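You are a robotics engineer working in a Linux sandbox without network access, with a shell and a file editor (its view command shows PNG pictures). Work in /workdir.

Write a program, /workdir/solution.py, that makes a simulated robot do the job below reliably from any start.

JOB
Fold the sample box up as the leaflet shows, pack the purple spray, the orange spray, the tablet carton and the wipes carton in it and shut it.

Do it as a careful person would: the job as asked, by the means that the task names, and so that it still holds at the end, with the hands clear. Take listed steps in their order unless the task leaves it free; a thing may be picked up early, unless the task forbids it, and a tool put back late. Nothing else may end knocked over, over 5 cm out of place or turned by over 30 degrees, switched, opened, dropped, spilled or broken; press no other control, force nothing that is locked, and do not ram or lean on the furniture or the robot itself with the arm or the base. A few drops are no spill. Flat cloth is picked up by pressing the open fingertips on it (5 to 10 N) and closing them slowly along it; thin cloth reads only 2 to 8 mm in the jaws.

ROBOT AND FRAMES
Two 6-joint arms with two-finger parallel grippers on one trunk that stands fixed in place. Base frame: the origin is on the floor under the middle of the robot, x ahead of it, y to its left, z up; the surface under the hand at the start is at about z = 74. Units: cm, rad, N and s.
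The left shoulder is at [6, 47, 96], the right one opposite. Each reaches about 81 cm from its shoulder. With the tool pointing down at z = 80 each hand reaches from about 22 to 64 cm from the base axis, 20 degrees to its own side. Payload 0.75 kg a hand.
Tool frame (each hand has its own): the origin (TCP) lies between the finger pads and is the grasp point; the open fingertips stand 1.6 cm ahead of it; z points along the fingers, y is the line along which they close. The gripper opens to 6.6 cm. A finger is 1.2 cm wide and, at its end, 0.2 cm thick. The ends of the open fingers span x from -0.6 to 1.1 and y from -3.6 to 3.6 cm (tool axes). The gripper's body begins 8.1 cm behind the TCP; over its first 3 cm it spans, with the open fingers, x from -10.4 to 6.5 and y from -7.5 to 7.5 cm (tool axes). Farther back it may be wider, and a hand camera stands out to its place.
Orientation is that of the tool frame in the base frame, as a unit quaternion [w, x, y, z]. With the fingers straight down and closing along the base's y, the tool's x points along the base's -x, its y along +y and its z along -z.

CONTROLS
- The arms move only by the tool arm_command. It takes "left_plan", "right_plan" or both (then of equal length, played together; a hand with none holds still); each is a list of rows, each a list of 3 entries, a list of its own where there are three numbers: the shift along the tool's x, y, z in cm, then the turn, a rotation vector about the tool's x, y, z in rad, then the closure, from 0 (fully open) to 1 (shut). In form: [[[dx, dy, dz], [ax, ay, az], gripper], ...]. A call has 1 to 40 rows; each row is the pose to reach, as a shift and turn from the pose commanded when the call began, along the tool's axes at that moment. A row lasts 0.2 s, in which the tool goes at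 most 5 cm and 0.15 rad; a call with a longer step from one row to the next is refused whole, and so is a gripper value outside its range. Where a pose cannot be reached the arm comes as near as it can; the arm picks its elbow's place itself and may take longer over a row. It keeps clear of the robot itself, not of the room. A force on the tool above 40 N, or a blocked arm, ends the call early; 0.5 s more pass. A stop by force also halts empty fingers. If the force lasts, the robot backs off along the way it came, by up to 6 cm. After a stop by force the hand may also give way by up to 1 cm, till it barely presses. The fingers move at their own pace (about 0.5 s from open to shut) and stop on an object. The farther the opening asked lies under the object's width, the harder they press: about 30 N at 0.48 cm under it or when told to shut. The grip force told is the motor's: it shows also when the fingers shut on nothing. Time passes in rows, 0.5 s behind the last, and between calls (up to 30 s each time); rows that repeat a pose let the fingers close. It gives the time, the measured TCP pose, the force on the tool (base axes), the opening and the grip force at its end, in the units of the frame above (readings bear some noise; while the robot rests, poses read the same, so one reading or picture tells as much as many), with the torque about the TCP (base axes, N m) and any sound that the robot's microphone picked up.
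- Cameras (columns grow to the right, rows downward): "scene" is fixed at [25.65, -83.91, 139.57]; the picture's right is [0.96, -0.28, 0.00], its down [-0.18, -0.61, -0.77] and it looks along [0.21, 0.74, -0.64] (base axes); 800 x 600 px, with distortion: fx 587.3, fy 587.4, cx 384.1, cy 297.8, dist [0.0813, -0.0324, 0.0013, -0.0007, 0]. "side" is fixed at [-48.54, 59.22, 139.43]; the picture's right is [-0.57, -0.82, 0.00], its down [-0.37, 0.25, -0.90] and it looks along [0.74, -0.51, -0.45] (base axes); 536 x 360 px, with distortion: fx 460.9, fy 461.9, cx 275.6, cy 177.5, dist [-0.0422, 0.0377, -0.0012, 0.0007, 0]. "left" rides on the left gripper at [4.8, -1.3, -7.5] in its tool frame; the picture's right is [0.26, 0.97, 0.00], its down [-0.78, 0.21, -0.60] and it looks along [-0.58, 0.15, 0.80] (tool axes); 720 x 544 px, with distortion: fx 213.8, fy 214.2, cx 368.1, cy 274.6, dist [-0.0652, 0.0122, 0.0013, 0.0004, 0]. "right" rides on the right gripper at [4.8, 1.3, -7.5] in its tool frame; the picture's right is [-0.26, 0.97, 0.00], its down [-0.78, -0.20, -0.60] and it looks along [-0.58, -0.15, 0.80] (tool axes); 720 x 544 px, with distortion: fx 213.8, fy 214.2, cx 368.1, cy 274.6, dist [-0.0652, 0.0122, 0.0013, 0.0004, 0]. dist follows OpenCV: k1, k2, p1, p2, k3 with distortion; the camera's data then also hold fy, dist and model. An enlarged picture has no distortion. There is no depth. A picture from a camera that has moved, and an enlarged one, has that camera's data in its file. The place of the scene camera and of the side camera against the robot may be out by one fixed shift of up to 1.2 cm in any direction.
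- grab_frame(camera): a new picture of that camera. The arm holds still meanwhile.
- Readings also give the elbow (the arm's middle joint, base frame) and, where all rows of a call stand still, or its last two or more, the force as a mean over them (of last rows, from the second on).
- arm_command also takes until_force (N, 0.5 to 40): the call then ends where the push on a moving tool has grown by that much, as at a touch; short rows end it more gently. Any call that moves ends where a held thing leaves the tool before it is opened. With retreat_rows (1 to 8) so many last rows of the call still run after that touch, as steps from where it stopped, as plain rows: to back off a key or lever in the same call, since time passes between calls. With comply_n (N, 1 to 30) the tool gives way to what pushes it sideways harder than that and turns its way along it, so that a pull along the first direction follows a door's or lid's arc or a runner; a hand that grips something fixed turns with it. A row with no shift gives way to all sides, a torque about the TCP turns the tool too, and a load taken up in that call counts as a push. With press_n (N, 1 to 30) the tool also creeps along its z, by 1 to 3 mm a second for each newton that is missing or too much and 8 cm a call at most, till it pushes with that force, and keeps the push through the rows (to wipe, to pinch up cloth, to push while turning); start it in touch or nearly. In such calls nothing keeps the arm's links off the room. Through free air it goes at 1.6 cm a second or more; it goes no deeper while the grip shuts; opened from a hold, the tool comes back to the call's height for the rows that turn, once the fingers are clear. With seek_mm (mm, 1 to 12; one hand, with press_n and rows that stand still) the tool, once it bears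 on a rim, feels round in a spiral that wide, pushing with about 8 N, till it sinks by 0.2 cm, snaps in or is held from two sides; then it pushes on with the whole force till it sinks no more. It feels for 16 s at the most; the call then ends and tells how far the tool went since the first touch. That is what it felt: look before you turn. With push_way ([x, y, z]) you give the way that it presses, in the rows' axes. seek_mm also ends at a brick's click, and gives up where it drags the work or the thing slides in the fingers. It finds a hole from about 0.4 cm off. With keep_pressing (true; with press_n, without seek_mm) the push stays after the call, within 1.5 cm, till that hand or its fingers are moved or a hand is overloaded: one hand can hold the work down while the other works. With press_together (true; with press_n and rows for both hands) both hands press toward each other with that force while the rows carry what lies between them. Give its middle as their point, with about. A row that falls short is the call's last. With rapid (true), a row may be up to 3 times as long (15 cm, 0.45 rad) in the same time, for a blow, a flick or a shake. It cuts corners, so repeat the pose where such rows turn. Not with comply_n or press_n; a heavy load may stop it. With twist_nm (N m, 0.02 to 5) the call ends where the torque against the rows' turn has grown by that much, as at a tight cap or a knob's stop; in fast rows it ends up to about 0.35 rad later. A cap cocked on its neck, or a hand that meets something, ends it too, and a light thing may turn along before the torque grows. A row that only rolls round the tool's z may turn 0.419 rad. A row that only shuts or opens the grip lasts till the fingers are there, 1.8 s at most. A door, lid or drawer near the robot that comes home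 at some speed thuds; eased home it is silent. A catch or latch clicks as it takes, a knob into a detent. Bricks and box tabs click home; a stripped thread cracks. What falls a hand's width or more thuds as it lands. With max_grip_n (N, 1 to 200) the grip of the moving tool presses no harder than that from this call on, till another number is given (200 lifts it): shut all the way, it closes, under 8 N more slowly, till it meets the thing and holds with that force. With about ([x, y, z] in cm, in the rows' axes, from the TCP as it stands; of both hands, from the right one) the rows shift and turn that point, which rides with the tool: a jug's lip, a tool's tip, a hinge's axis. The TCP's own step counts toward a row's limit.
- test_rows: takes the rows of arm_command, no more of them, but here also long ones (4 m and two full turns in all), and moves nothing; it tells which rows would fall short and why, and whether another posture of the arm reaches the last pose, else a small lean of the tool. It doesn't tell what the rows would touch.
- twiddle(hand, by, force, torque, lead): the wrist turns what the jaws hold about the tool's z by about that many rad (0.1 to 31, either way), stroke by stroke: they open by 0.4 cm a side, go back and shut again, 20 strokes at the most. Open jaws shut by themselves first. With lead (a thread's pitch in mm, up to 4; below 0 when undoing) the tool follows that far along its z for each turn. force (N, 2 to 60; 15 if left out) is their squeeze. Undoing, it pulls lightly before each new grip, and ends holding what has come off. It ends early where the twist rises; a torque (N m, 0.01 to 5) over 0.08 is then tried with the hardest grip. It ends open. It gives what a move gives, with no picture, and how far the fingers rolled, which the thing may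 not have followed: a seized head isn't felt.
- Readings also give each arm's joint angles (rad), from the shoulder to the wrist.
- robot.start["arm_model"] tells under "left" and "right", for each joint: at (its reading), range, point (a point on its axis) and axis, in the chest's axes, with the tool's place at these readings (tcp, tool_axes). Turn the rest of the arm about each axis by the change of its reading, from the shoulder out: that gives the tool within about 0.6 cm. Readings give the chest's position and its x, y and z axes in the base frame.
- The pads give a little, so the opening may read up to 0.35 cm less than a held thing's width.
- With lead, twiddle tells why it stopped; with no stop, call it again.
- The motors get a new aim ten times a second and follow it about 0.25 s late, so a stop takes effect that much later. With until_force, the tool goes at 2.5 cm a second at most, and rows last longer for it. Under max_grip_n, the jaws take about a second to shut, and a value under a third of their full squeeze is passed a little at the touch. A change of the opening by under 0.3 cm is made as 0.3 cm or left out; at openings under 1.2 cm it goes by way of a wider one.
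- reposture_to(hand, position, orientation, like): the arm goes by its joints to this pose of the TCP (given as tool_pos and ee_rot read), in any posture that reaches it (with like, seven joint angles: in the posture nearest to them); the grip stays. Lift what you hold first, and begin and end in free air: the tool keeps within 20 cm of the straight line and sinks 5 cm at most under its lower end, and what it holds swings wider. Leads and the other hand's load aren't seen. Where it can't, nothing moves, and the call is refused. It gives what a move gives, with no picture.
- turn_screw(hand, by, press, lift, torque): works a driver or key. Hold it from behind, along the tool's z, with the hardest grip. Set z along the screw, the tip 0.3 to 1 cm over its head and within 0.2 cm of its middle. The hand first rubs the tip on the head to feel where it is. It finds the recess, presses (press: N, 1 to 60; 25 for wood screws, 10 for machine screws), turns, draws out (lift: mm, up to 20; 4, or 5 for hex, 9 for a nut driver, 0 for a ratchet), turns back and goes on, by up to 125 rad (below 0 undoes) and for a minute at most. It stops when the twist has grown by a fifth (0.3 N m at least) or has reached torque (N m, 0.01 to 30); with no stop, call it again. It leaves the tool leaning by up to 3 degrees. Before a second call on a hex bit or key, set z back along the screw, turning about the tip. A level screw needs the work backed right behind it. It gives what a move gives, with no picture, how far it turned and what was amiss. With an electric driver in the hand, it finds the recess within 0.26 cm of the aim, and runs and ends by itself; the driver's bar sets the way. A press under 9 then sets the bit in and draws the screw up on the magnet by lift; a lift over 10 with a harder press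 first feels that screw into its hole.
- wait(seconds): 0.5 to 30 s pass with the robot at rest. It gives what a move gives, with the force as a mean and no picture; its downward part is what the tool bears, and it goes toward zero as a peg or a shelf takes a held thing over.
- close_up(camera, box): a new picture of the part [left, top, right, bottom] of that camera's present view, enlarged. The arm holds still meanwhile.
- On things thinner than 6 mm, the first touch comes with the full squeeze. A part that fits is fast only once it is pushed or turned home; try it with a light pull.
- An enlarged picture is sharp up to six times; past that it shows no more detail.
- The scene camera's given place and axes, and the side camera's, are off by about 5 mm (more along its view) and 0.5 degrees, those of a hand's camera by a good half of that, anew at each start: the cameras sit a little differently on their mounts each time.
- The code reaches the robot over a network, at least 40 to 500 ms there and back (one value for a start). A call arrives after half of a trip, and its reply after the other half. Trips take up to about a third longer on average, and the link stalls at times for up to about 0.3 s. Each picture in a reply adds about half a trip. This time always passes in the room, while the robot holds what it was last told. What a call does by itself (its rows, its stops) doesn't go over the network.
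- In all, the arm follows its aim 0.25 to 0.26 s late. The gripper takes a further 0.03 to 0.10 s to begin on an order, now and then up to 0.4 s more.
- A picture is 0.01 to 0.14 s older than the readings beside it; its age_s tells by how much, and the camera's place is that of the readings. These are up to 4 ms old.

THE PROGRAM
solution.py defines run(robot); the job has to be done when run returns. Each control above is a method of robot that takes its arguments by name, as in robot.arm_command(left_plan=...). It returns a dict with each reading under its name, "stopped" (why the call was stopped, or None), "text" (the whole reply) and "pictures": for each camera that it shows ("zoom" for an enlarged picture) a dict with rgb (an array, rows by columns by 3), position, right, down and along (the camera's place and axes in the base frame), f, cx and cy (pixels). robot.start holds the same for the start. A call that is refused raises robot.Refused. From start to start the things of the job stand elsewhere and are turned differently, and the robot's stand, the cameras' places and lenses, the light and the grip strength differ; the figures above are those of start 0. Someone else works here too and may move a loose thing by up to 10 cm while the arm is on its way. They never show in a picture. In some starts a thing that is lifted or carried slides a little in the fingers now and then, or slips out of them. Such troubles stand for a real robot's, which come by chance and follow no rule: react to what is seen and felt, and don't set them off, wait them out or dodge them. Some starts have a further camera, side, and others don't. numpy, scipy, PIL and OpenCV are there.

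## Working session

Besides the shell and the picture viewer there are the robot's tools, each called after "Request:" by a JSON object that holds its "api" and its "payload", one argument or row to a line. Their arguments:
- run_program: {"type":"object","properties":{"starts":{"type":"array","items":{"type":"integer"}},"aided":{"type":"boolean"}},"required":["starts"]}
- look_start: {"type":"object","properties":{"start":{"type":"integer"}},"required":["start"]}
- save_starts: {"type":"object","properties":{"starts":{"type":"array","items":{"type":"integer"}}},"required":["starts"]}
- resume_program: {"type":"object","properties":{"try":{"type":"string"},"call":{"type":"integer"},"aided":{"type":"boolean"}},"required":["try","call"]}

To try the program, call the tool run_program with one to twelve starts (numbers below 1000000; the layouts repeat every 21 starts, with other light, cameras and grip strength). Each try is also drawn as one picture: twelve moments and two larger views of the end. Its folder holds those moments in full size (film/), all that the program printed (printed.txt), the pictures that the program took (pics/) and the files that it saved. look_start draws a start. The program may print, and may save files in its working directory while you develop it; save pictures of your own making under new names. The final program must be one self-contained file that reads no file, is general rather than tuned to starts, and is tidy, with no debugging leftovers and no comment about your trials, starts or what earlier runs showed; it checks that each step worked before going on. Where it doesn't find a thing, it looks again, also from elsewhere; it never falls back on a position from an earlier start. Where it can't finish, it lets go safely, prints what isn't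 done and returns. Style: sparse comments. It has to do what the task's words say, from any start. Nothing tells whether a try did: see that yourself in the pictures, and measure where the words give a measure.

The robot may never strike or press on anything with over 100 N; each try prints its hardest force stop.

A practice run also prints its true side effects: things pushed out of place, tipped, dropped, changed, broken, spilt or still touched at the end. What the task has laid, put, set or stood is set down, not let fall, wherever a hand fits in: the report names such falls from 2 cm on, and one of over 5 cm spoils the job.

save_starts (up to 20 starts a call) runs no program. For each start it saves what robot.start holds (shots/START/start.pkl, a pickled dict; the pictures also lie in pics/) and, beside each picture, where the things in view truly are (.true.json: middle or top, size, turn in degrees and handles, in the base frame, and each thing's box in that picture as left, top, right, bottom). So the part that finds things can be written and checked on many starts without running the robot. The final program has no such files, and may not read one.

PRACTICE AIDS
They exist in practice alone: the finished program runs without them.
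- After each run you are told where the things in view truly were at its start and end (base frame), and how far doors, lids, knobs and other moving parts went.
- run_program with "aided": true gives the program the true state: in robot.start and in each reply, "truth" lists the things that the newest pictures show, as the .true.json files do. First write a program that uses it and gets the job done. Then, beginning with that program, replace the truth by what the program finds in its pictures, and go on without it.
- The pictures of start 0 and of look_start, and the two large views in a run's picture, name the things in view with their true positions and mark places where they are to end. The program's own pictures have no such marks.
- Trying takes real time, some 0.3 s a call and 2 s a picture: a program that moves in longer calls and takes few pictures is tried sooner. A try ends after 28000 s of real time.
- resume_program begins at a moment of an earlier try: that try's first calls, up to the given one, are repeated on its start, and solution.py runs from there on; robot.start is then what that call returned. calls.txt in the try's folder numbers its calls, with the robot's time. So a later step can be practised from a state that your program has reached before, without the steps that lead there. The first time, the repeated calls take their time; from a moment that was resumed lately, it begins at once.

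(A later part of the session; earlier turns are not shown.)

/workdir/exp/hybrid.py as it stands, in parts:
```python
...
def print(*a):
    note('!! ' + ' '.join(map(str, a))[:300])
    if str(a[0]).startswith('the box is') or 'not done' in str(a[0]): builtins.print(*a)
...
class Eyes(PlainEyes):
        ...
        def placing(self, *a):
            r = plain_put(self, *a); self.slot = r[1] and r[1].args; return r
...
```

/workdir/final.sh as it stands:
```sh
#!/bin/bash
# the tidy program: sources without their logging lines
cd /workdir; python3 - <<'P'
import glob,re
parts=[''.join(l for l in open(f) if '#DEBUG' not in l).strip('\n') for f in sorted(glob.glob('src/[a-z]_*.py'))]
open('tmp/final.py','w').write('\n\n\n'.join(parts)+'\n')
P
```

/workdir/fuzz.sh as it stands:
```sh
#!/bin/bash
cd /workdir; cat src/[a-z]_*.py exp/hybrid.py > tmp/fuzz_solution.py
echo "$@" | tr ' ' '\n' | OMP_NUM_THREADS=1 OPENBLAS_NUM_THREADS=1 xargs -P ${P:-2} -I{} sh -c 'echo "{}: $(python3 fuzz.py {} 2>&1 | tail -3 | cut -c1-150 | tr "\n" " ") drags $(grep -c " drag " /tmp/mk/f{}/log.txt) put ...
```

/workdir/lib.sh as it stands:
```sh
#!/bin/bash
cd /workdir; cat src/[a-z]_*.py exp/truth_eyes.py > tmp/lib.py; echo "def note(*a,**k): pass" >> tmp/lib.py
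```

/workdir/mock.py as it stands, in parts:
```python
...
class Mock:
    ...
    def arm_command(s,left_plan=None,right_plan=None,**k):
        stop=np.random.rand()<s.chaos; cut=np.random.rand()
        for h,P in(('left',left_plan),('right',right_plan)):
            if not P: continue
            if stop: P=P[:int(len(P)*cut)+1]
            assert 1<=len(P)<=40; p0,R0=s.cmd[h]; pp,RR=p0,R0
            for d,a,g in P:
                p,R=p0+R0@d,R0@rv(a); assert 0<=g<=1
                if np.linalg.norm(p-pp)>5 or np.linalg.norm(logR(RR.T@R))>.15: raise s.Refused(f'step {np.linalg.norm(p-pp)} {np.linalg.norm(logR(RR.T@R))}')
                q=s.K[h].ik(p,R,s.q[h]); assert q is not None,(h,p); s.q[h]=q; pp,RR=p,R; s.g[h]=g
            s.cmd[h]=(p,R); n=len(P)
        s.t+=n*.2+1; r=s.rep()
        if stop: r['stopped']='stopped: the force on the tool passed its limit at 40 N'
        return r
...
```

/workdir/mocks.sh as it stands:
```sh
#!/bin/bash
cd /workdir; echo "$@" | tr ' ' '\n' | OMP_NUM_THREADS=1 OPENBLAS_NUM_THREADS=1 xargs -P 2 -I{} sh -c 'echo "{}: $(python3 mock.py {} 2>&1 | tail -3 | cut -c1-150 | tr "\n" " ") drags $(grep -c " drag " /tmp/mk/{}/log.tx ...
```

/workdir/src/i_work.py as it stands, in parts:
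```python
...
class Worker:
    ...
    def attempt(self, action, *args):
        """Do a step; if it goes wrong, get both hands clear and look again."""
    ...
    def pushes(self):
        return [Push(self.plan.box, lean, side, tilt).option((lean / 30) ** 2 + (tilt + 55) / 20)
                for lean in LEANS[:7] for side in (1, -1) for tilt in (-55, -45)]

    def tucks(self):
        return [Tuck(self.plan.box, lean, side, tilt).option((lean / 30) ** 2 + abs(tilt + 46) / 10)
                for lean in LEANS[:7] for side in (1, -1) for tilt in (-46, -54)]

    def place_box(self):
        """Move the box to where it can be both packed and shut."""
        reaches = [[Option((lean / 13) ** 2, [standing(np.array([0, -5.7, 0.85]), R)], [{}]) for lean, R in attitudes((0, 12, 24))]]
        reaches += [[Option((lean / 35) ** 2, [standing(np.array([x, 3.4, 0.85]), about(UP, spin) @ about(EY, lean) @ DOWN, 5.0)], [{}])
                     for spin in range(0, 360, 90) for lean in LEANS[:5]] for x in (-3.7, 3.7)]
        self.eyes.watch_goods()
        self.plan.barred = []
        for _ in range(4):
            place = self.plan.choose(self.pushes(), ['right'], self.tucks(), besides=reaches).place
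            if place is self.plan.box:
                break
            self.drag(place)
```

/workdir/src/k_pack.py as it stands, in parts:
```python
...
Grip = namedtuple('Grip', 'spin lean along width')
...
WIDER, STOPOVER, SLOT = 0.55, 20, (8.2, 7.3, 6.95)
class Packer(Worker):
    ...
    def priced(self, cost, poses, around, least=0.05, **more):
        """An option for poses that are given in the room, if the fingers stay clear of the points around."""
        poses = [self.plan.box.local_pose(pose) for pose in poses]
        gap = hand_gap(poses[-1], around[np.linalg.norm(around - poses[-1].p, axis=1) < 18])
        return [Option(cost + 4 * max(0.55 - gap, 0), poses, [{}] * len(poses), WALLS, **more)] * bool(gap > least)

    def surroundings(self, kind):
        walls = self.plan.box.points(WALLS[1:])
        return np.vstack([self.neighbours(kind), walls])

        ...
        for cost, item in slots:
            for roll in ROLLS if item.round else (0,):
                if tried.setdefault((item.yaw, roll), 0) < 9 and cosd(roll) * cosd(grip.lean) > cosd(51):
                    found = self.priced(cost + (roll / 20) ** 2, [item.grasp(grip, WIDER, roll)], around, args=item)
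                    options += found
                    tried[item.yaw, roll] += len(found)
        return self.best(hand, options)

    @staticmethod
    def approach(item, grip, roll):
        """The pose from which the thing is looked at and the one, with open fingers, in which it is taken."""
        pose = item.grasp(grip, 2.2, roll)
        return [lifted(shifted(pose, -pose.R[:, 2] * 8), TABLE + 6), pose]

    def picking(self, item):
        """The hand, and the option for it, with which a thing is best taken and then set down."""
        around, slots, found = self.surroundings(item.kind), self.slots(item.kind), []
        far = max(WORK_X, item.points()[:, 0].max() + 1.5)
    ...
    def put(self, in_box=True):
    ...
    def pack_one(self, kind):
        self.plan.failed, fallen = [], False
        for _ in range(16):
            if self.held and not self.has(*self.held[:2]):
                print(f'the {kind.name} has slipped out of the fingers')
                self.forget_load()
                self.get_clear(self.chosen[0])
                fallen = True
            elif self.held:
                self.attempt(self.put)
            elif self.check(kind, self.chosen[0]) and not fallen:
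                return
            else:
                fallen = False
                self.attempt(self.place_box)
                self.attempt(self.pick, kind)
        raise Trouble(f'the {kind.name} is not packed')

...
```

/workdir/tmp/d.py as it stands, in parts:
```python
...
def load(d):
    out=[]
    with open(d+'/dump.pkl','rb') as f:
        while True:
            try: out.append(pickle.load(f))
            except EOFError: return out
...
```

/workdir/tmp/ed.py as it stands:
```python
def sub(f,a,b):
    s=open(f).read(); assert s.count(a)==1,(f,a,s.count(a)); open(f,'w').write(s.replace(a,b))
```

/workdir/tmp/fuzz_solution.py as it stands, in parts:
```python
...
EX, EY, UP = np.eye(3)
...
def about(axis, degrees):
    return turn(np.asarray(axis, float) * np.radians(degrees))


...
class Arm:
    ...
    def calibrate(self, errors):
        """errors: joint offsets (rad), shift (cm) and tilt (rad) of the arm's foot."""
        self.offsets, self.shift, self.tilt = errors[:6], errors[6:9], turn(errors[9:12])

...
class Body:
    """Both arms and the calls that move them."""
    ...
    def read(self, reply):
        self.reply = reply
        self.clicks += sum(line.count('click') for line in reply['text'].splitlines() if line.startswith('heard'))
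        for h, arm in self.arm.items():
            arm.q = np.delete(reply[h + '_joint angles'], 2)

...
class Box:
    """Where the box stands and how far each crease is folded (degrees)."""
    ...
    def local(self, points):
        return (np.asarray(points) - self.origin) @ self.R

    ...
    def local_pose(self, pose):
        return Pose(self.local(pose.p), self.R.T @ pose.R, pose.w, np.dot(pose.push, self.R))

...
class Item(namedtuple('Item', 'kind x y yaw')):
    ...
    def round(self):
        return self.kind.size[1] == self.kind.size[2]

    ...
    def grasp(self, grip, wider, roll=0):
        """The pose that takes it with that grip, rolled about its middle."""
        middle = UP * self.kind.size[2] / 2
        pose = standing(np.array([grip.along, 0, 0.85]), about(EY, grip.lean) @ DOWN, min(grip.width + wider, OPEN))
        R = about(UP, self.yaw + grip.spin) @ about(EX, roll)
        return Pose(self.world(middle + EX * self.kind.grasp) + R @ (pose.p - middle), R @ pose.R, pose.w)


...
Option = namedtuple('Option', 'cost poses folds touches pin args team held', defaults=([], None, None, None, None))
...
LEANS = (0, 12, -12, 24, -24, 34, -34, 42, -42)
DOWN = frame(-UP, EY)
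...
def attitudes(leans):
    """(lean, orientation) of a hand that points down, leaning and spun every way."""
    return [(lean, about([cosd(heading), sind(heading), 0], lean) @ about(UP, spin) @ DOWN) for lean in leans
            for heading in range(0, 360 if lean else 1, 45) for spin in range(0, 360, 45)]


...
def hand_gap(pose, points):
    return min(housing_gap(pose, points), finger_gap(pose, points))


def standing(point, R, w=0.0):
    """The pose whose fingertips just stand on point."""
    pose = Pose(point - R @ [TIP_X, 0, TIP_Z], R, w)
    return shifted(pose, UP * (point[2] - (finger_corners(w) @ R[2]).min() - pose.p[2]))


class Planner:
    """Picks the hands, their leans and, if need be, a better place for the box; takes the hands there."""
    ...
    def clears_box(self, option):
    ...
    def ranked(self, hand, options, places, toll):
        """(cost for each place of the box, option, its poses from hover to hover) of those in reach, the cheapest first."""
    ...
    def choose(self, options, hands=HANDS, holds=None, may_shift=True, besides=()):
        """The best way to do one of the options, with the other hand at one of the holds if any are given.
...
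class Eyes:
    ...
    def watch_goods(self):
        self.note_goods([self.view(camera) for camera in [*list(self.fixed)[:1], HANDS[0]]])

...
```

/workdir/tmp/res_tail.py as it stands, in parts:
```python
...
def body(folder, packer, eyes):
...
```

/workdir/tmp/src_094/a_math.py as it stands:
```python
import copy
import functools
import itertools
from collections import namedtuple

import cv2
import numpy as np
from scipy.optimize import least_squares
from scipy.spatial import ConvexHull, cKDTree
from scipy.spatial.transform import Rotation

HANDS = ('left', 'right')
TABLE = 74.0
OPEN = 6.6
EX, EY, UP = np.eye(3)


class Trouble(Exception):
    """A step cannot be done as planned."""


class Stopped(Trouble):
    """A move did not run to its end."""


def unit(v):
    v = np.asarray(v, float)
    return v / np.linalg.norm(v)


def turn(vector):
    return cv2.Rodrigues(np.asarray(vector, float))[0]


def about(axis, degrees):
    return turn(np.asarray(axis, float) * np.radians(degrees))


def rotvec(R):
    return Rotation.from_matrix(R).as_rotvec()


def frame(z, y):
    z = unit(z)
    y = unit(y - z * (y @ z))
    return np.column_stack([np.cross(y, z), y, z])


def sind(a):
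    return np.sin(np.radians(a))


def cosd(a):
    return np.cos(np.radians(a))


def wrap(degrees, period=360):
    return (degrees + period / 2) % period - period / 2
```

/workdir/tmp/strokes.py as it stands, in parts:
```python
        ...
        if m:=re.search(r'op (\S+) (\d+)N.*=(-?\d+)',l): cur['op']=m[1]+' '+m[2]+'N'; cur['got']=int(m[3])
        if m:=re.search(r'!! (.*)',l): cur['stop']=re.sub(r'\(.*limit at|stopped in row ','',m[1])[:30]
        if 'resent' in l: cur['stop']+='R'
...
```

```bash
cd /workdir && ./lib.sh && grep -n 'surveyed' runs/122_start103/log.txt; cat > tmp/t103.py <<'E'
from tmp.d import *
import tmp.lib as L, pickle, time
S=[e for e in load('runs/122_start103') if e['what']=='survey'][0]
looks=[e for e in load('runs/122_start103') if e['what']=='look']
start=pickle.load(open('shots/19/start.pkl','rb'))
class R: pass
robot=R(); robot.start=start
plan=L.Planner(L.Body(robot))
for h in L.HANDS: plan.body.arm[h].calibrate(S['errors'][h])
g=looks[-1]['guess']; plan.box=L.Box(*g); plan.home=L.Box(S['home']['x'],S['home']['y'],S['home']['yaw'],{}) if 0 else L.Box(S['home']['x'],S['home']['y'],S['home']['yaw'],S['home']['angles'])
plan.table_edge=S['edge']; print(g)
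eyes=R(); eyes.plan,eyes.body,eyes.rest=plan,plan.body,{}
P=L.Packer(eyes); K=L.KINDS
plan.packed={K[0]:(np.array([-1.49,-5.55,0.3]),-179),K[1]:(np.array([-1.92,-1.57,.3]),-2),K[2]:(np.array([3.69,4.0,.3]),1)}
if __name__=='__main__':
    slots=P.slots(K[3]); print(len(slots)); around=P.surroundings(K[3])
    for c,i in slots: 
        out=[]
        for spin in (0,90):
          for lean in (0,12,-12,24,-24):
            grip=L.Grip(spin,lean,0,K[3].size[spin%180==0])
            pose=plan.box.local_pose(i.grasp(grip,L.WIDER)); gap=L.hand_gap(pose,around)
            o=P.priced(c,[i.grasp(grip,L.WIDER)],around,args=i)
            rk=plan.ranked('left',o,[plan.box],0)
            out.append(f'{gap:.2f}'+('' if not o else 'R' if not rk else 'C' if not plan.clears_box(o[0]) else '+'))
        print(round(c,2),plan.box.local(i.origin),round(i.yaw-plan.box.yaw),*out)
E
PYTHONPATH=$PYTHONPATH:. python3 tmp/t103.py
```

```text
30: 106  118 surveyed (34.9,-6.8,31)  30.93 edge 19.5 fixed ['scene', 'side'] n [13, 13] misfit 1.28 | (35.3,-6.8,31) 
(np.float64(29.476823268501093), np.float64(4.419032074000677), np.float64(0.7687908378406383), {'front': np.float64(87.60071763714785), 'rim': np.float64(84.4433140182246), 'inner': np.float64(95.97892056664291), 'back': np.float64(20.14483797189732), 'lid': np.float64(0.7126801865653994), 'flap': np.float64(61.2981925023472), 'side+': np.float64(89.94011030944118), 'side-': np.float64(88.53016594370732), 'fore ear+': np.float64(83.30212970227501), 'fore ear-': np.float64(83.49168199940156), 'rear ear+': np.float64(89.35503539613673), 'rear ear-': np.float64(88.90540166904366), 'wing+': np.float64(85.23871021114115), 'wing-': np.float64(88.51087026561784)})
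44
0.0 [-3.7  3.4  0.3] 0 -0.07 -0.21 -0.17 -0.44 -0.35 0.31R 0.26R 0.30R -0.28 0.26R
0.0 [-3.7  3.4  0.3] 90 1.00R 0.82R 0.99R -0.28 0.95R -0.62 -0.63 -0.64 -0.64 -0.64
0.0 [-3.7  3.4  0.3] 180 -0.07 -0.21 -0.17 -0.43 -0.36 0.32R 0.30R 0.26R 0.26R 0.22R
0.0 [-3.7  3.4  0.3] 270 1.00R 0.99R 0.89R 0.88R 0.33R -0.62 -0.63 -0.64 -0.64 -0.64
0.15 [-3.7   3.15  0.3 ] 0 -0.04 -0.02 -0.09 -0.29 -0.14 0.32R 0.24R 0.32R -0.11 0.30R
0.15 [-3.7   3.15  0.3 ] 180 -0.06 -0.09 -0.01 -0.28 -0.13 0.32R 0.32R 0.29R 0.30R 0.18R
0.15 [-3.7   3.65  0.3 ] 0 -0.30 -0.44 -0.40 -0.67 -0.52 0.31R 0.22R 0.32R -0.45 0.22R
0.15 [-3.7   3.65  0.3 ] 90 1.00R 0.61R 0.97R -0.45 0.91R -0.43 -0.45 -0.44 -0.73 -0.58
0.15 [-3.7   3.65  0.3 ] 180 -0.30 -0.44 -0.38 -0.66 -0.52 0.31R 0.28R 0.28R 0.22R 0.14R
0.15 [-3.7   3.65  0.3 ] 270 1.00R 0.97R 0.91R 0.91R 0.14R -0.43 -0.45 -0.45 -0.66 -0.61
0.3 [-3.7  2.9  0.3] 0 -0.27 -0.24 -0.24 -0.26 -0.33 0.32R 0.27R 0.34R 0.06R 0.34R
0.3 [-3.7  2.9  0.3] 180 -0.27 -0.32 -0.24 -0.33 -0.25 0.33R 0.34R 0.27R 0.34R 0.18R
0.3 [-3.7  3.9  0.3] 0 -0.53 -0.63 -0.59 -0.79 -0.74 0.30R 0.24R 0.30R -0.62 0.22R
0.3 [-3.7  3.9  0.3] 90 0.99R 0.41R 0.95R -0.62 0.87R -0.56 -0.68 -0.62 -0.76 -0.76
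0.3 [-3.7  3.9  0.3] 180 -0.53 -0.63 -0.60 -0.80 -0.75 0.31R 0.30R 0.24R 0.18R -0.05
0.3 [-3.7  3.9  0.3] 270 1.00R 0.95R 0.88R 0.87R -0.05 -0.56 -0.66 -0.62 -0.76 -0.76
0.44 [-4.8  3.4  0.3] 0 -0.07 -0.22 -0.16 -0.46 -0.33 -0.07 -0.19 -0.15 -0.41 -0.31
0.44 [-4.8  3.4  0.3] 90 0.63R 0.43R 0.47R -0.28 0.22R -0.62 -0.63 -0.64 -0.64 -0.64
0.44 [-4.8  3.4  0.3] 180 -0.07 -0.20 -0.18 -0.45 -0.38 -0.07 -0.22 -0.15 -0.45 -0.32
0.44 [-4.8  3.4  0.3] 270 0.63R 0.43R 0.47R 0.15R 0.22R -0.62 -0.64 -0.64 -0.64 -0.64
0.45 [-3.7   2.65  0.3 ] 0 -0.19 -0.20 -0.24 -0.24 -0.31 0.33R 0.25R 0.36R 0.13R 0.38R
0.45 [-3.7   2.65  0.3 ] 180 -0.22 -0.24 -0.18 -0.38 -0.24 0.33R 0.36R 0.27R 0.37R 0.20R
0.45 [-3.7   4.15  0.3 ] 0 -0.62 -0.63 -0.64 -0.64 -0.64 0.30R 0.20R 0.31R -0.78 0.22R
0.45 [-3.7   4.15  0.3 ] 180 -0.62 -0.63 -0.64 -0.64 -0.64 0.30R 0.28R 0.26R 0.16R -0.24
0.59 [-4.8   3.15  0.3 ] 0 -0.08 -0.07 -0.08 -0.25 -0.20 -0.07 -0.21 -0.16 -0.44 -0.35
0.59 [-4.8   3.15  0.3 ] 180 -0.08 -0.12 -0.03 -0.26 -0.15 -0.07 -0.20 -0.17 -0.43 -0.36
0.59 [-4.8   3.65  0.3 ] 0 -0.30 -0.41 -0.39 -0.61 -0.57 -0.07 -0.21 -0.16 -0.45 -0.35
0.59 [-4.8   3.65  0.3 ] 90 0.63R 0.41R 0.49R -0.45 0.26R -0.43 -0.53 -0.44 -0.71 -0.56
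0.59 [-4.8   3.65  0.3 ] 180 -0.30 -0.43 -0.37 -0.64 -0.54 -0.07 -0.20 -0.17 -0.43 -0.36
0.59 [-4.8   3.65  0.3 ] 270 0.63R 0.41R 0.49R 0.11R 0.14R -0.43 -0.46 -0.45 -0.68 -0.68
0.6 [-3.7  4.4  0.3] 0 -0.43 -0.45 -0.45 -0.66 -0.61 0.30R -0.00 0.29R -0.74 0.18R
0.6 [-3.7  4.4  0.3] 180 -0.43 -0.45 -0.44 -0.73 -0.58 0.30R 0.29R 0.23R 0.18R -0.43
0.74 [-4.8  2.9  0.3] 0 -0.29 -0.26 -0.31 -0.33 -0.30 -0.07 -0.19 -0.16 -0.41 -0.31
0.74 [-4.8  2.9  0.3] 180 -0.31 -0.31 -0.26 -0.30 -0.30 -0.07 -0.22 -0.15 -0.45 -0.32
0.74 [-4.8  3.9  0.3] 0 -0.53 -0.64 -0.58 -0.79 -0.72 -0.07 -0.19 -0.15 -0.62 -0.32
0.74 [-4.8  3.9  0.3] 90 0.63R 0.41R 0.47R -0.62 0.22R -0.58 -0.67 -0.63 -0.75 -0.75
0.74 [-4.8  3.9  0.3] 180 -0.53 -0.62 -0.61 -0.80 -0.75 -0.07 -0.22 -0.15 -0.44 -0.32
0.74 [-4.8  3.9  0.3] 270 0.63R 0.43R 0.47R 0.15R -0.05 -0.56 -0.67 -0.67 -0.75 -0.75
0.89 [-4.8   2.65  0.3 ] 0 -0.24 -0.22 -0.24 -0.32 -0.34 -0.07 -0.21 -0.16 -0.44 -0.35
0.89 [-4.8   2.65  0.3 ] 180 -0.24 -0.32 -0.22 -0.36 -0.23 -0.07 -0.20 -0.17 -0.43 -0.36
0.89 [-4.8   4.15  0.3 ] 0 -0.62 -0.64 -0.64 -0.64 -0.64 -0.07 -0.21 -0.17 -0.76 -0.36
0.89 [-4.8   4.15  0.3 ] 180 -0.62 -0.63 -0.64 -0.64 -0.64 -0.07 -0.20 -0.17 -0.43 -0.36
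1.04 [-4.8  4.4  0.3] 0 -0.43 -0.46 -0.45 -0.68 -0.68 -0.07 -0.20 -0.15 -0.77 -0.32
1.04 [-4.8  4.4  0.3] 180 -0.43 -0.53 -0.44 -0.71 -0.56 -0.07 -0.21 -0.15 -0.43 -0.43
```

```bash
cd /workdir && grep -n 'place_box' src/*.py exp/hybrid.py exp/resume.py mock.py; cat > tmp/e2.py <<'E'
from ed import sub
old = open('src/i_work.py').read()
i = old.index('    def place_box(self):')
open('src/i_work.py', 'w').write(old[:i].rstrip('\n') + '\n\n')
sub('src/k_pack.py', '''    @staticmethod
    def approach(item, grip, roll):''', '''    def place_box(self, kind):
        """Move the box to where it can be shut and packed, with this kind and with the later ones."""
        reaches = [[Option((lean / 13) ** 2, [standing(np.array([0, -5.7, 0.85]), R)], [{}]) for lean, R in attitudes((0, 12, 24))]]
        reaches += [[Option((lean / 35) ** 2, [standing(np.array([x, 3.4, 0.85]), about(UP, spin) @ about(EY, lean) @ DOWN, 5.0)], [{}])
                     for spin in (90, 270) for lean in LEANS[:5]] for x in (-4.2, 3.7)]
        around = self.surroundings(kind)
        grips = [Grip(spin, lean, 0, kind.size[spin == 0]) for spin in (0, 90)[:1 + (kind.grasp == 0)] for lean in LEANS[:5]]
        puts = (put for _, item in self.slots(kind) for grip in grips for put in self.priced(0, [item.grasp(grip, WIDER)], around))
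        reaches.append([put._replace(cost=0) for put in itertools.islice(puts, 60)])
        self.eyes.watch_goods()
        self.plan.barred = []
        for _ in range(4):
            place = self.plan.choose(self.pushes(), ['right'], self.tucks(), besides=reaches).place
            if place is self.plan.box:
                break
            self.drag(place)

    @staticmethod
    def approach(item, grip, roll):''')
sub('src/k_pack.py', "self.attempt(self.place_box)", "self.attempt(self.place_box, kind)")
E
PYTHONPATH=tmp python3 tmp/e2.py; tail -5 src/i_work.py; ./b.sh; ./lib.sh; cat >> tmp/t103.py <<'E'
    eyes.watch_goods=lambda:None
    def drag(place): print('drag', place.x, place.y, place.yaw); plan.box=L.Box(place.x,place.y,place.yaw,plan.box.angles)
    P.drag=drag
    t=time.time(); P.place_box(K[3]); print(time.time()-t)
    print(P.placing('left',L.Grip(0,0,0,4.5),P.slots(K[3]),P.surroundings(K[3]))[0])
E
PYTHONPATH=$PYTHONPATH:. python3 tmp/t103.py | tail -4
```

```text
src/i_work.py:160:    def place_box(self):
src/k_pack.py:271:                self.attempt(self.place_box)

    def tucks(self):
        return [Tuck(self.plan.box, lean, side, tilt).option((lean / 30) ** 2 + abs(tilt + 46) / 10)
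                for lean in LEANS[:7] for side in (1, -1) for tilt in (-46, -54)]

1.04 [-4.8  4.4  0.3] 180 -0.43 -0.53 -0.44 -0.71 -0.56 -0.07 -0.21 -0.15 -0.43 -0.43
drag 31.476823268501093 4.419032074000677 0.7687908378406383
0.6765613555908203
2.6645352591003756e-16
```

```bash
cd /workdir && time ./mocks.sh 0 1 2 3 4 5 6 7 8 9 10 11 12 13 14 15 16 17 18 19 2>&1 | cut -c1-140; for n in $(seq 0 19); do echo -n "$n:$(awk '/ lift /{f=1} f&&/ drag /{c++} END{print c+0}' /tmp/mk/$n/log.txt) "; done
```

```text
1: the box is folded, packed and shut mock ok 1586.5999999999983 626  drags 7 puts 4 !! 1
0: the box is folded, packed and shut mock ok 1481.599999999999 588  drags 4 puts 4 !! 1
3: the box is folded, packed and shut mock ok 1592.9999999999986 631  drags 8 puts 4 !! 1
2: the box is folded, packed and shut mock ok 1517.7999999999986 600  drags 5 puts 4 !! 1
4: the box is folded, packed and shut mock ok 1523.1999999999998 614  drags 6 puts 4 !! 1
5: the box is folded, packed and shut mock ok 1646.2000000000003 651  drags 8 puts 4 !! 1
7: the box is folded, packed and shut mock ok 1477.5999999999988 586  drags 3 puts 4 !! 1
6: the box is folded, packed and shut mock ok 1725.1999999999985 671  drags 10 puts 4 !! 1
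8: the box is folded, packed and shut mock ok 1542.9999999999984 607  drags 6 puts 4 !! 1
9: the box is folded, packed and shut mock ok 1590.7999999999988 631  drags 7 puts 4 !! 1
11: the box is folded, packed and shut mock ok 1647.999999999999 649  drags 9 puts 4 !! 1
10: the box is folded, packed and shut mock ok 1618.5999999999985 638  drags 8 puts 4 !! 1
12: the box is folded, packed and shut mock ok 1507.3999999999978 606  drags 6 puts 4 !! 1
13: the box is folded, packed and shut mock ok 1611.1999999999987 629  drags 7 puts 4 !! 1
14: the box is folded, packed and shut mock ok 1568.1999999999987 616  drags 5 puts 4 !! 1
15: the box is folded, packed and shut mock ok 1567.1999999999998 624  drags 7 puts 4 !! 1
16: the box is folded, packed and shut mock ok 1510.9999999999993 602  drags 5 puts 4 !! 1
17: the box is folded, packed and shut mock ok 1473.4000000000003 588  drags 4 puts 4 !! 1
18: the box is folded, packed and shut mock ok 1622.999999999999 635  drags 8 puts 4 !! 1
19: the box is folded, packed and shut mock ok 1689.7999999999988 661  drags 10 puts 4 !! 1
0:1 1:0 2:1 3:1 4:1 5:1 6:1 7:1 8:1 9:1 10:1 11:1 12:1 13:1 14:1 15:1 16:1 17:1 18:1 19:1 
real	5m33.940s
user	10m32.819s
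sys	0m2.403s
```

```bash
cd /workdir && for d in runs/122_*; do echo "$(basename $d): rolls $(grep -c ' roll ' $d/log.txt) unheard [$(grep unheard $d/log.txt | awk '{print $1":"$4}' | tr '\n' ' ')] puts $(grep -c ' put ' $d/log.txt) $(grep -E '!!|BAD|LOST|CRASH' $d/log.txt | grep -v 'the box is fold' | sed -E 's/stopped in row/row/; s/: the force on the tool passed its limit//' | cut -c1-90 | tr '\n' ';')"; done; time ./fuzz.sh 1 2 3 4 5 6 2>&1 | cut -c1-150
```

```text
122_start102: rolls 2 unheard [944:2 ] puts 4  302  344 !! a move would fall short: right hand would fall short: row 2, 3, 4 (row 2: the; 430  488 !! row 17 (right hand) at 40 N, of 21;1394 1605    look 1 BAD [ 0.03 -0.52 -0.09] {'rim': -9} | (31.7,6.0,-11) ;1509 1722 !! row 6 (left hand): the held thing left the tool, of 28;1517 1726 !! the tablet carton has slipped out of the fingers;
122_start103: rolls 2 unheard [940:2 ] puts 11  495  508 !! row 12 (right hand) at 40 N, of 22;1826 1846 !! the wipes carton is not packed; not done: packing it, shutting it;
122_start105: rolls 2 unheard [921:2 ] puts 4  247  292 !! row 6 (right hand) at 40 N, of 6; 434  521 !! row 16 (right hand) at 40 N, of 21;1157 1394 !! row 15 (right hand) at 40 N, of 26;1640 1962 !! the tablet carton is not between the fingers;1663 1980 !! the tablet carton is not between the fingers;
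122_start106: rolls 2 unheard [993:2 ] puts 4  316  373 !! row 19 (right hand) at 40 N, of 22;1171 1422 !! row 26 (right hand) at 40 N, of 26;1492 1825 !! the purple spray is not between the fingers;1600 1940 !! the tablet carton is not between the fingers;
122_start107: rolls 3 unheard [841:2 ] puts 5  905  937 !! row 3 (left hand) at 40 N, of 3;
122_start108: rolls 3 unheard [920:2 ] puts 5  845  943 !! a move would fall short: left hand would fall short: row 8, 9, 10 (row 8: the;1528 1702 !! row 6 (left hand): the held thing left the tool, of 12;1536 1706 !! the tablet carton has slipped out of the fingers;1596 1760 !! the wipes carton is not between the fingers;
122_start109: rolls 2 unheard [775:2 ] puts 4  449  448 !! row 22 (right hand) at 40 N, of 24;
122_start110: rolls 2 unheard [967:2 ] puts 4  558  591 !! row 2 (right hand) at 40 N, of 7; 583  622 !! row 25 (right hand) at 40 N, of 25;
122_start111: rolls 2 unheard [967:2 ] puts 4  496  582 !! row 17 (right hand) at 40 N, of 22; 569  662 !! row 24 (right hand) at 40 N, of 25; 594  691 !! row 19 (right hand) at 40 N, of 23; 620  722 !! row 19 (right hand) at 40 N, of 23;
122_start112: rolls 2 unheard [803:2 ] puts 4  272  391 !! row 22 (right hand) at 40 N, of 22;1309 1890    look 1 BAD [-0.1  -0.62  0.59] {'front': -7, 'rim': 5, 'fore ear+': -10, 'for;1319 1904    look 1 BAD [-0.07 -0.67  0.42] {'front': -7, 'rim': 4, 'fore ear+': -10, 'for;1427 2045    look 2 BAD [-0.1  -0.84  0.74] {'front': 6, 'rim': 9, 'inner': 8, 'fore ear+';1456 2076 !! the wipes carton is not between the fingers;
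2: edge 23 sam(41,-12,188) pur(41,20,-39) ora(36,24,-39) tab(60,10,153) wip(57,26,52) the box is folded, packed and shut  drags 6 puts 4 !! 1
1: edge 24 sam(45,-17,208) pur(29,20,-170) ora(36,21,-170) tab(60,17,-61) wip(68,30,81) the box is folded, packed and shut  drags 8 puts 4 !! 1
3: edge 19 sam(35,-6,185) pur(27,24,164) ora(33,22,164) tab(60,18,-10) wip(56,1,75) the box is folded, packed and shut  drags 9 puts 4 !! 1
4: edge 28 sam(45,-5,179) pur(34,24,174) ora(40,23,174) tab(52,30,154) wip(63,29,60) the box is folded, packed and shut  drags 5 puts 4 !! 1
5: edge 28 sam(47,-11,167) pur(42,27,124) ora(45,22,124) tab(61,27,-98) wip(62,14,108) the box is folded, packed and shut  drags 7 puts 4 !! 1
6: edge 24 sam(40,-13,172) pur(42,24,63) ora(39,19,63) tab(68,26,103) wip(64,13,46) the box is folded, packed and shut  drags 7 puts 4 !! 1
real	1m44.464s
user	3m16.499s
sys	0m0.808s
```

```bash
cd /workdir; ./final.sh; wc tmp/final.py; awk 'length > 140 {print FILENAME": "FNR": "length}' tmp/final.py; python3 -m pyflakes tmp/final.py 2>&1 | head; grep -n -i -E 'debug|truth|note\(|todo|trial|\bstart [0-9]|open\(' tmp/final.py; echo; head -20 tmp/final.py; grep -n '#' tmp/final.py | cut -c1-170
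```

```text
  2438  14909 125761 tmp/final.py
python3.13: No module named pyflakes

import copy
import functools
import itertools
import re
from collections import namedtuple

import cv2
import numpy as np
from scipy.optimize import least_squares
from scipy.spatial import ConvexHull, cKDTree
from scipy.spatial.transform import Rotation

HANDS = ('left', 'right')
TABLE = 74.0
OPEN = 6.6
EX, EY, UP = np.eye(3)


class Trouble(Exception):
    """A step cannot be done as planned."""
62:# ---------------------------------------------------------------- arms
186:            # friction fades in a joint that stands still against something
276:                # card that shifts between the fingers ends a call as if it were dropped
290:# ---------------------------------------------------------------- the box and the hand as shapes
457:# ---------------------------------------------------------------- fitting shapes to pictures
662:# ---------------------------------------------------------------- the goods
667:# log(red / green) and log(blue / green)
783:# ---------------------------------------------------------------- choosing and reaching a way to work
1039:# ---------------------------------------------------------------- the moves that fold card
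1168:    # front fold, top fold, tilt, depth, gap, least opening, push
1358:# ---------------------------------------------------------------- looking
1677:# ---------------------------------------------------------------- working on the box
1835:# ---------------------------------------------------------------- folding
1882:        # as the jaws close about their middle, the pin takes the card along
1983:            # rolling the pinch back lifts the tabs off the floor, on which they would jam
2000:        # a click can go unheard; a wall that lies tight and has twice stayed up when let go is locked too
2105:        # a flap that springs back this far rubs on the front wall, which is what keeps the lid shut
2126:# ---------------------------------------------------------------- packing
2358:        # a carton is pushed back against the sprays, to leave room for the lid's flap
2414:# ---------------------------------------------------------------- the job
```

```bash
cd /workdir && sed -n 1358,1676p tmp/final.py; cat final.sh
```

```text
# ---------------------------------------------------------------- looking

Sighting = namedtuple('Sighting', 'hand q R t weight')
ERRORS = np.repeat([0.05, 0.05, 0.6, 0.009, 0.3, 0.006], 3)
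FLAT = np.full(len(CREASES), 0.01)
LINK = block((-4.5, 4.5), (-4.5, 4.5), (-4.5, 4.5))
STRIP = np.stack(np.meshgrid(np.arange(12, 44, 0.5), np.arange(-42, 26), [TABLE]), -1)[:, :, 0]


def matched(views, box, names=PANELS):
    """The length (pixels) of those panels' edges that is in view, and the share of it that the pictures bear out."""
    panel, length, sharp = np.hstack([view.contour(box) for view in views])
    length = length * np.isin(panel, [list(PANELS).index(name) for name in names])
    return length.sum(), length @ (sharp > 0.35) / (length.sum() + 1)


def recognise(views, guess, changed):
    """The box as the pictures show it, and how unsure (cm or degrees) its x, y, yaw and folds remain."""
    loose = [3 + CREASES.index(name) for name in changed]
    spread = np.array([1.5, 1.5, 4] + [15 if name in changed else 2.5 if abs(guess.angles[name]) > 3 else 0.7 for name in CREASES])
    steps = np.diag([2.0, 2.0, 6.0] + [12.0] * len(CREASES))[[0, 1, 2] + loose]
    step = climb(lambda step: sum(view.cover(guess.stepped(step)) for view in views) - 120 * np.abs(step / spread).sum(),
                 0 * spread, steps, 3)[0]
    found = []
    for box in [guess] + [guess.stepped(step)] * bool(step.any()):
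        tried = [copy.copy(view) for view in views]
        box = adjust(tried, box, spread)[0]
        for name in changed:
            box = max((box.folded({name: angle}) for angle in [box.angles[name], *range(-45 * ('ear' in name), 125, 3)]),
                      key=lambda box: sum(view.agreement(box) for view in tried) - 0.5 * abs(box.angles[name] - guess.angles[name]))
        box, known = adjust(tried, box, spread, ((2.5, 1.8), (1.3, 1.0)))
        found.append((sum(view.agreement(box) for view in tried), box, known, tried))
    _, box, known, views = max(found, key=lambda entry: entry[0])
    doubt = np.sqrt(np.diag(np.linalg.inv(known + np.diag(priors(views, spread)))))[:len(spread)]
    if matched(views, box)[1] < 0.7:
        doubt[:3] = spread[:3]
    for name, index in zip(changed, loose):
        length, share = matched(views, box, [name, 'lid', 'flap', *WINGS] if name in ('back', 'lid') else [name])
        if length < 40 or share < 0.55:
            doubt[index] = spread[index]
    return box, doubt


def cast_about(views, guess, changed):
    """A fresh guess for a box that is far from where it was expected, or folded quite otherwise."""
    def cover(box):
        return sum(view.cover(box) * (np.linalg.norm(view.t - guess.origin) / view.f[0]) ** 2 for view in views)

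    def moved(box):
        steps = itertools.product(range(-12, 13, 3), range(-12, 13, 3), range(-45, 46, 15))
        step = climb(lambda step: cover(box.stepped(step)), max(steps, key=lambda step: cover(box.stepped(step))), np.diag([2, 2, 8]), 2)[0]
        return box.stepped(step)

    def refolded(box):
        for name in changed:
            names = [name] + [PANELS[name].parent] * (PANELS[name].parent in changed)
            box = max([box] + [box.folded(dict(zip(names, angles))) for angles in itertools.product(range(0, 106, 15), repeat=len(names))],
                      key=cover)
        return box

    return max((refolded(moved(guess)), moved(refolded(guess))), key=cover)


def register(view, blank):
    """Move a camera to where its picture of the flat blank puts it; returns what the picture tells, if it is a good one."""
    scale = np.repeat([1, 0.6 / np.linalg.norm(view.t - blank.origin)], 3)

    def score(change):
        moved = copy.copy(view)
        moved.move(*np.split(change * scale, 2))
        return moved.cover(blank) - 60 * change @ change

    view.move(*np.split(climb(score, np.zeros(6), np.eye(6), 2)[0] * scale, 2))
    view.slack = (1.0, scale[3])
    for _ in range(3):
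        known = adjust([view], blank, np.r_[1e-3, 1e-3, 1e-3, FLAT])[1][-6:, -6:]
    length, share = matched([view], blank)
    return known if length > 400 and share > 0.85 else None


def ground_in(view):
    """Where on the strip before the robot a view shows something grey, and where that is light."""
    grey = view.free * (view.rgb[..., 0] - view.rgb[..., 2] < BROWN)
    return np.array([view.sample(image, view.pixels(STRIP)) for image in (grey, grey * (view.rgb.mean(2) > 0.5))])


def edge_of(ground):
    """The x at which the table begins; unlike a glint on the floor, it is light from every side."""
    grey, light = ground + 1e-3
    share = np.average(light / grey, axis=0, weights=np.minimum(grey, 3))
    return STRIP[0, 3 + np.argmax(np.convolve(share, np.repeat([1, -1], 3), 'valid')), 0]


class Eyes:
    """Calibrates the arms and cameras on the flat blank, then keeps track of the box and the goods."""

    def __init__(self, planner):
        self.plan, self.body, self.robot = planner, planner.body, planner.body.robot
        start = self.robot.start
        self.lens = start['pictures']
        self.white = {camera: white_of(picture) for camera, picture in self.lens.items()}
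        self.fixed = {camera: (camera_axes(picture), np.array(picture['position'], float))
                      for camera, picture in self.lens.items() if camera not in HANDS}
        self.errors, self.mount, self.sightings, self.rest = {hand: 0 * ERRORS for hand in HANDS}, {}, [], {}
        for hand in HANDS:
            R, picture = Rotation.from_quat(np.roll(start[hand + '_ee_rot'], -1)).as_matrix(), self.lens[hand]
            self.mount[hand] = R.T @ camera_axes(picture), np.subtract(picture['position'], start[hand + '_tool_pos']) @ R

    def camera(self, hand, q):
        """Where a hand's camera truly is at these joint readings."""
        (R, t), errors = self.mount[hand], self.errors[hand]
        place, axes = self.body.arm[hand].place(q)
        return axes @ turn(errors[15:]) @ R, place + axes @ (t + errors[12:15])

    def robot_parts(self, camera):
        parts = []
        for hand, arm in self.body.arm.items():
            pose, joints = self.body.pose(hand), arm.chain(arm.q)[3]
            parts += [part @ pose.R.T + pose.p for part in np.split(finger_corners(pose.w), 2) + HOUSING * (hand != camera)]
            parts += [np.vstack([joints[k] + LINK, joints[k + 1] + LINK]) for k in (1, 2) if hand != camera]
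        return parts

    def view(self, camera, picture=None):
        picture = picture or self.robot.grab_frame(camera=camera)['pictures'][camera]
        if camera not in HANDS:
            return View(picture, self.white[camera], *self.fixed[camera], self.robot_parts(camera))
        arm, tool = self.body.arm[camera], camera_axes(picture) @ self.mount[camera][0].T
        q = Arm(camera).solve(picture['position'] - tool @ self.mount[camera][1], tool)
        if np.abs(q - arm.q).max() < 0.1:
            arm.q = q
        return View(picture, self.white[camera], *self.camera(camera, arm.q), self.robot_parts(camera))

    def close_view(self, camera):
        """An enlarged view of the box."""
        lens, (R, t) = self.lens[camera], self.fixed.get(camera) or self.camera(camera, self.body.arm[camera].q)
        v = (self.plan.box.world(self.plan.box.points()) - t) @ R
        pixels = v[:, :2] / np.maximum(v[:, 2:], 1) * lens['f'] + [lens['cx'], lens['cy']]
        margin = 5 * lens['f'] / np.linalg.norm(v, axis=1).mean()
        low, high = np.clip([pixels.min(0) - margin, pixels.max(0) + margin], 0, lens['rgb'].shape[1::-1]).astype(int)
        if (high - low).min() < 40 or (high - low).max() > 450:
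            return self.view(camera)
        return self.view(camera, self.robot.close_up(camera=camera, box=low.tolist() + high.tolist())['pictures']['zoom'])

    @staticmethod
    def find_blank(views):
        def score(place):
            return sum(view.cover(Box(*place)) * (np.linalg.norm(view.t - [40, 0, TABLE]) / view.f[0]) ** 2 for view in views)

        seeds = sorted(itertools.product((34, 44, 54), (-24, -12, 0, 12), range(-180, 180, 30)), key=score)[-4:]
        place = max((climb(score, seed, np.diag([4, 4, 12])) for seed in seeds), key=lambda found: found[1])[0]
        for view in views:
            view.slack = (0.8, 0.01)
        box = adjust(views, Box(*place), np.r_[2, 2, 5, FLAT])[0]
        length, share = matched(views, box)
        return box if length > 350 and share > 0.7 else None

    def sight(self, hand):
        """Note where a picture of the flat blank puts the hand's camera, and now and then calibrate anew."""
        box, view = self.plan.box, self.view(hand)
        known = register(view, box)
        if known is not None:
            unsure = np.linalg.inv(known + np.diag(np.repeat([0.01, 10], 3))) + np.diag(np.repeat([0.02, 0.0006], 3) ** 2)
            self.sightings.append(Sighting(hand, self.body.arm[hand].q, box.R.T @ view.R, box.local(view.t),
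                                           np.linalg.cholesky(np.linalg.inv(unsure)).T))
            if self.sighted(hand) in (1, 3, 6):
                self.settle()
        return view

    def sighted(self, hand):
        return sum(sighting.hand == hand for sighting in self.sightings)

    def settle(self):
        """Fit the errors of both arms and cameras, and the blank's place, to all sightings."""
        def misfits(values):
            box, found = self.plan.home.stepped(values[:3] * 1.5), [values]
            for hand, errors in zip(HANDS, values[3:].reshape(2, -1) * ERRORS):
                self.errors[hand] = errors
                self.body.arm[hand].calibrate(errors)
            for hand, q, R, t, weight in self.sightings:
                axes, place = self.camera(hand, q)
                found.append(weight @ np.r_[place - box.world(t), cv2.Rodrigues(axes @ (box.R @ R).T)[0][:, 0]])
            self.plan.box = box
            return np.concatenate(found)

        start = np.concatenate([np.zeros(3)] + [self.errors[hand] / ERRORS for hand in HANDS])
        best = least_squares(misfits, start, loss='soft_l1', f_scale=2.0, max_nfev=40).x
        misfits(best)

    def lookouts(self, hand, count):
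        """Poses over the blank that are as unlike each other as the arm's joints allow."""
        box, arm = self.plan.box, self.body.arm[hand]
        poses = [lifted(Pose(box.world((x, y, 0)) - R[:, 2] * 14, R), TABLE + 11)
                 for x, y in itertools.product((-9, 9), (12, -3, -20)) for _, R in attitudes((0, 20, 38))]
        joints = arm.solve(np.array([pose.p for pose in poses]), np.array([pose.R for pose in poses]))
        fit = [k for k in np.flatnonzero(arm.at_ease(joints) & (np.abs(joints[:, 5]) < 2.4))
               if hand_corners(poses[k])[:, 0].min() > 15 and poses[k].p[0] > PLATFORM_X + 5 and self.plan.clears_room([poses[k]])]
        marks, chosen = joints * [3, 3, 3, 1.3, 2, 0.8], []
        while len(chosen) < min(count, len(fit)):
            chosen.append(max(fit, key=lambda k: np.linalg.norm(marks[k] - marks[chosen], axis=1).min(initial=99)))
        while chosen:
            nearest = min(chosen, key=lambda k: np.abs(joints[k] - arm.q).max())
            chosen.remove(nearest)
            yield poses[nearest]

    def visit(self, hand, pose):
        try:
            self.plan.travel(hand, pose)
        except Trouble as why:
            print(why)
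            return False
        return True

    def survey(self):
        """Find the blank, calibrate the arms and the cameras on it and find the table's edge."""
        plan, ground = self.plan, 0
        plan.box = self.find_blank([self.view(camera, self.lens[camera]) for camera in self.fixed])
        if not plan.box:
            for hand in HANDS:
                plan.park(hand)
            plan.box = self.find_blank([self.view(camera) for camera in self.lens])
        if not plan.box:
            raise Trouble('the flat box is not to be seen')
        plan.home = plan.box
        for hand in HANDS:
            self.sight(hand)
            plan.park(hand)
            self.sight(hand)
        for hand in HANDS:
            ground += sum(ground_in(self.sight(hand)) for pose in self.lookouts(hand, 11) if self.visit(hand, pose))
            if self.sighted(hand) < 6:
                raise Trouble(f'the {hand} arm could not be calibrated')
            plan.park(hand)
        self.settle()
        plan.home = plan.box
        for camera in list(self.fixed):
            view = self.close_view(camera)
            if register(view, plan.box) is None:
                del self.fixed[camera]
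            else:
                self.fixed[camera] = view.R, view.t
        plan.table_edge = edge_of(ground)

    def look(self, hand, changed=()):
        """Find the box anew, with more cameras and from elsewhere if need be; changed names creases that have been worked."""
        needed = np.array([0.15, 0.15, 0.8] + [{'rim': 99, 'inner': 12}.get(name, 2.0) if name in changed else 99 for name in CREASES])
        guess = self.plan.box
        for afresh in (False, True):
            views, changed = [], [name for name in CREASES if name in changed or afresh and name == 'back' and 'lid' in changed]
            for view in self.fresh_views(hand) if afresh else self.views(hand):
                views.append(view.without(self.clutter()))
                if len(views) < (len(self.fixed) + 2 if afresh else 1 + bool(changed or self.body.load)):
                    continue
                if afresh:
                    guess = cast_about(views, self.plan.box, changed)
                box, doubt = recognise(views, guess, changed)
                if (doubt < needed * (1 + 2 * (len(views) > len(self.fixed) + 1))).all():
                    self.plan.box = box
                    return
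        if (doubt > 3 * needed)[:3].any():
            raise Trouble('the box cannot be made out')
        self.plan.box = box

    def clutter(self):
        """The goods that are packed or held, whose edges could be taken for the box's."""
        return [item.points() for item in self.plan.contents()] + [
            load * 1.2 @ self.body.pose(hand).R.T + self.body.pose(hand).p for hand, load in self.body.load.items()]

    def views(self, hand):
        view = self.view(hand)
        view.slack = (0.06, 0.002)
        yield view
        for camera in [*self.fixed, other(hand)]:
            yield self.close_view(camera)
        yield from self.views_from_above(hand, [self.plan.box.world((0, y, 0)) for y in (2, -10)])

    def fresh_views(self, hand):
        for one in (hand, other(hand)):
            self.plan.park(one)
        yield from (self.view(camera) for camera in (*self.fixed, *HANDS))
        yield from self.views_from_above(hand, [self.plan.box.world((0, y, 0)) for y in (2, -10)])

    def views_from_above(self, hand, targets):
        """A view of each target, each time with the hand turned another way."""
        plan, arm, taken = self.plan, self.body.arm[hand], []
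        for target in targets:
            poses = [lifted(Pose(target - R[:, 2] * 20, R), TABLE + max(plan.box.top, 12) + 4) for _, R in attitudes((0, 25, 40))]
            joints = arm.solve(np.array([pose.p for pose in poses]), np.array([pose.R for pose in poses]))
            fit = [k for k in np.flatnonzero(arm.at_ease(joints)) if plan.clears_room([poses[k]])
                   and all(angle_between(poses[k], pose) > 1.0 for pose in taken)]
            if fit:
                taken.append(poses[min(fit, key=lambda k: np.abs(joints[k] - arm.q).max() + 2 * poses[k].R[2, 2])])
                plan.make_way(hand, taken[-1])
                if self.visit(hand, taken[-1]):
                    yield self.view(hand)

    def note_goods(self, views):
        """Bring the goods that are not yet packed up to date, as far as these views show them."""
        plan = self.plan
        for kind in KINDS:
            item = None if kind in plan.packed else spot(views, kind)
            if item:
                plan.goods[kind] = item
                self.rest.setdefault(kind, item.ground() if item.round else NOTHING)
        plan.things = np.vstack([NOTHING, *self.rest.values(), *(item.ground() for item in plan.goods.values())])

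    def watch_goods(self):
        self.note_goods([self.view(camera) for camera in [*list(self.fixed)[:1], HANDS[0]]])

    def locate(self, kind, hand):
        """Where that thing is now; it is looked for with every camera, and then from above."""
        views = itertools.chain((self.view(camera) for camera in (hand, *self.fixed, other(hand))),
                                self.views_from_above(HANDS[0], [self.plan.box.origin] + [
                                    np.array([x, y, TABLE]) for x, y in ((36, 20), (54, 22), (66, 20), (52, 2), (34, 4))]))
        item = next(filter(None, (spot([view], kind) for view in views)), None)
        if not item:
            raise Trouble(f'the {kind.name} is not to be seen')
        return item


#!/bin/bash
# the tidy program: sources without their logging lines
cd /workdir; python3 - <<'P'
import glob,re
parts=[''.join(l for l in open(f) if '#DEBUG' not in l).strip('\n') for f in sorted(glob.glob('src/[a-z]_*.py'))]
open('tmp/final.py','w').write('\n\n\n'.join(parts)+'\n')
P
```

```bash
cd /workdir && head -3 src/a_math.py; sed -i '1i """Folds the sample box up, packs the two sprays and the two cartons in it and shuts it."""' src/a_math.py && sed -i '2{/^$/!{x;p;x}}' src/a_math.py; ./final.sh; head -5 tmp/final.py; python3 - <<'E'
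import ast, collections
src = open('/workdir/tmp/final.py').read(); t = ast.parse(src)
loads = collections.Counter(n.id for n in ast.walk(t) if isinstance(n, ast.Name) and isinstance(n.ctx, ast.Load))
attrs = collections.Counter(n.attr for n in ast.walk(t) if isinstance(n, ast.Attribute) and isinstance(n.ctx, ast.Load))
for n in ast.walk(t):
    if isinstance(n, (ast.FunctionDef, ast.ClassDef)) and not loads[n.name] and not attrs[n.name] and not n.name.startswith('__'): print('unused def', n.name)
    if isinstance(n, ast.FunctionDef):
        st = {m.id for m in ast.walk(n) if isinstance(m, ast.Name) and isinstance(m.ctx, ast.Store)}
        ld = {m.id for m in ast.walk(n) if isinstance(m, ast.Name) and isinstance(m.ctx, ast.Load)}
        if st - ld - {'_'}: print(n.name, st - ld - {'_'})
    if isinstance(n, ast.Attribute) and isinstance(n.ctx, ast.Store) and not attrs[n.attr]: print('attr', n.attr)
for n in t.body:
    if isinstance(n, ast.Assign):
        for m in ast.walk(n):
            if isinstance(m, ast.Name) and isinstance(m.ctx, ast.Store) and not loads[m.id]: print('global', m.id)
E
cp tmp/final.py solution.py; cp tmp/final.py tmp/final_123.py; python3 -c "import solution"
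```

```text
import copy
import functools
import itertools
"""Folds the sample box up, packs the two sprays and the two cartons in it and shuts it."""

import copy
import functools
import itertools
unused def run
```

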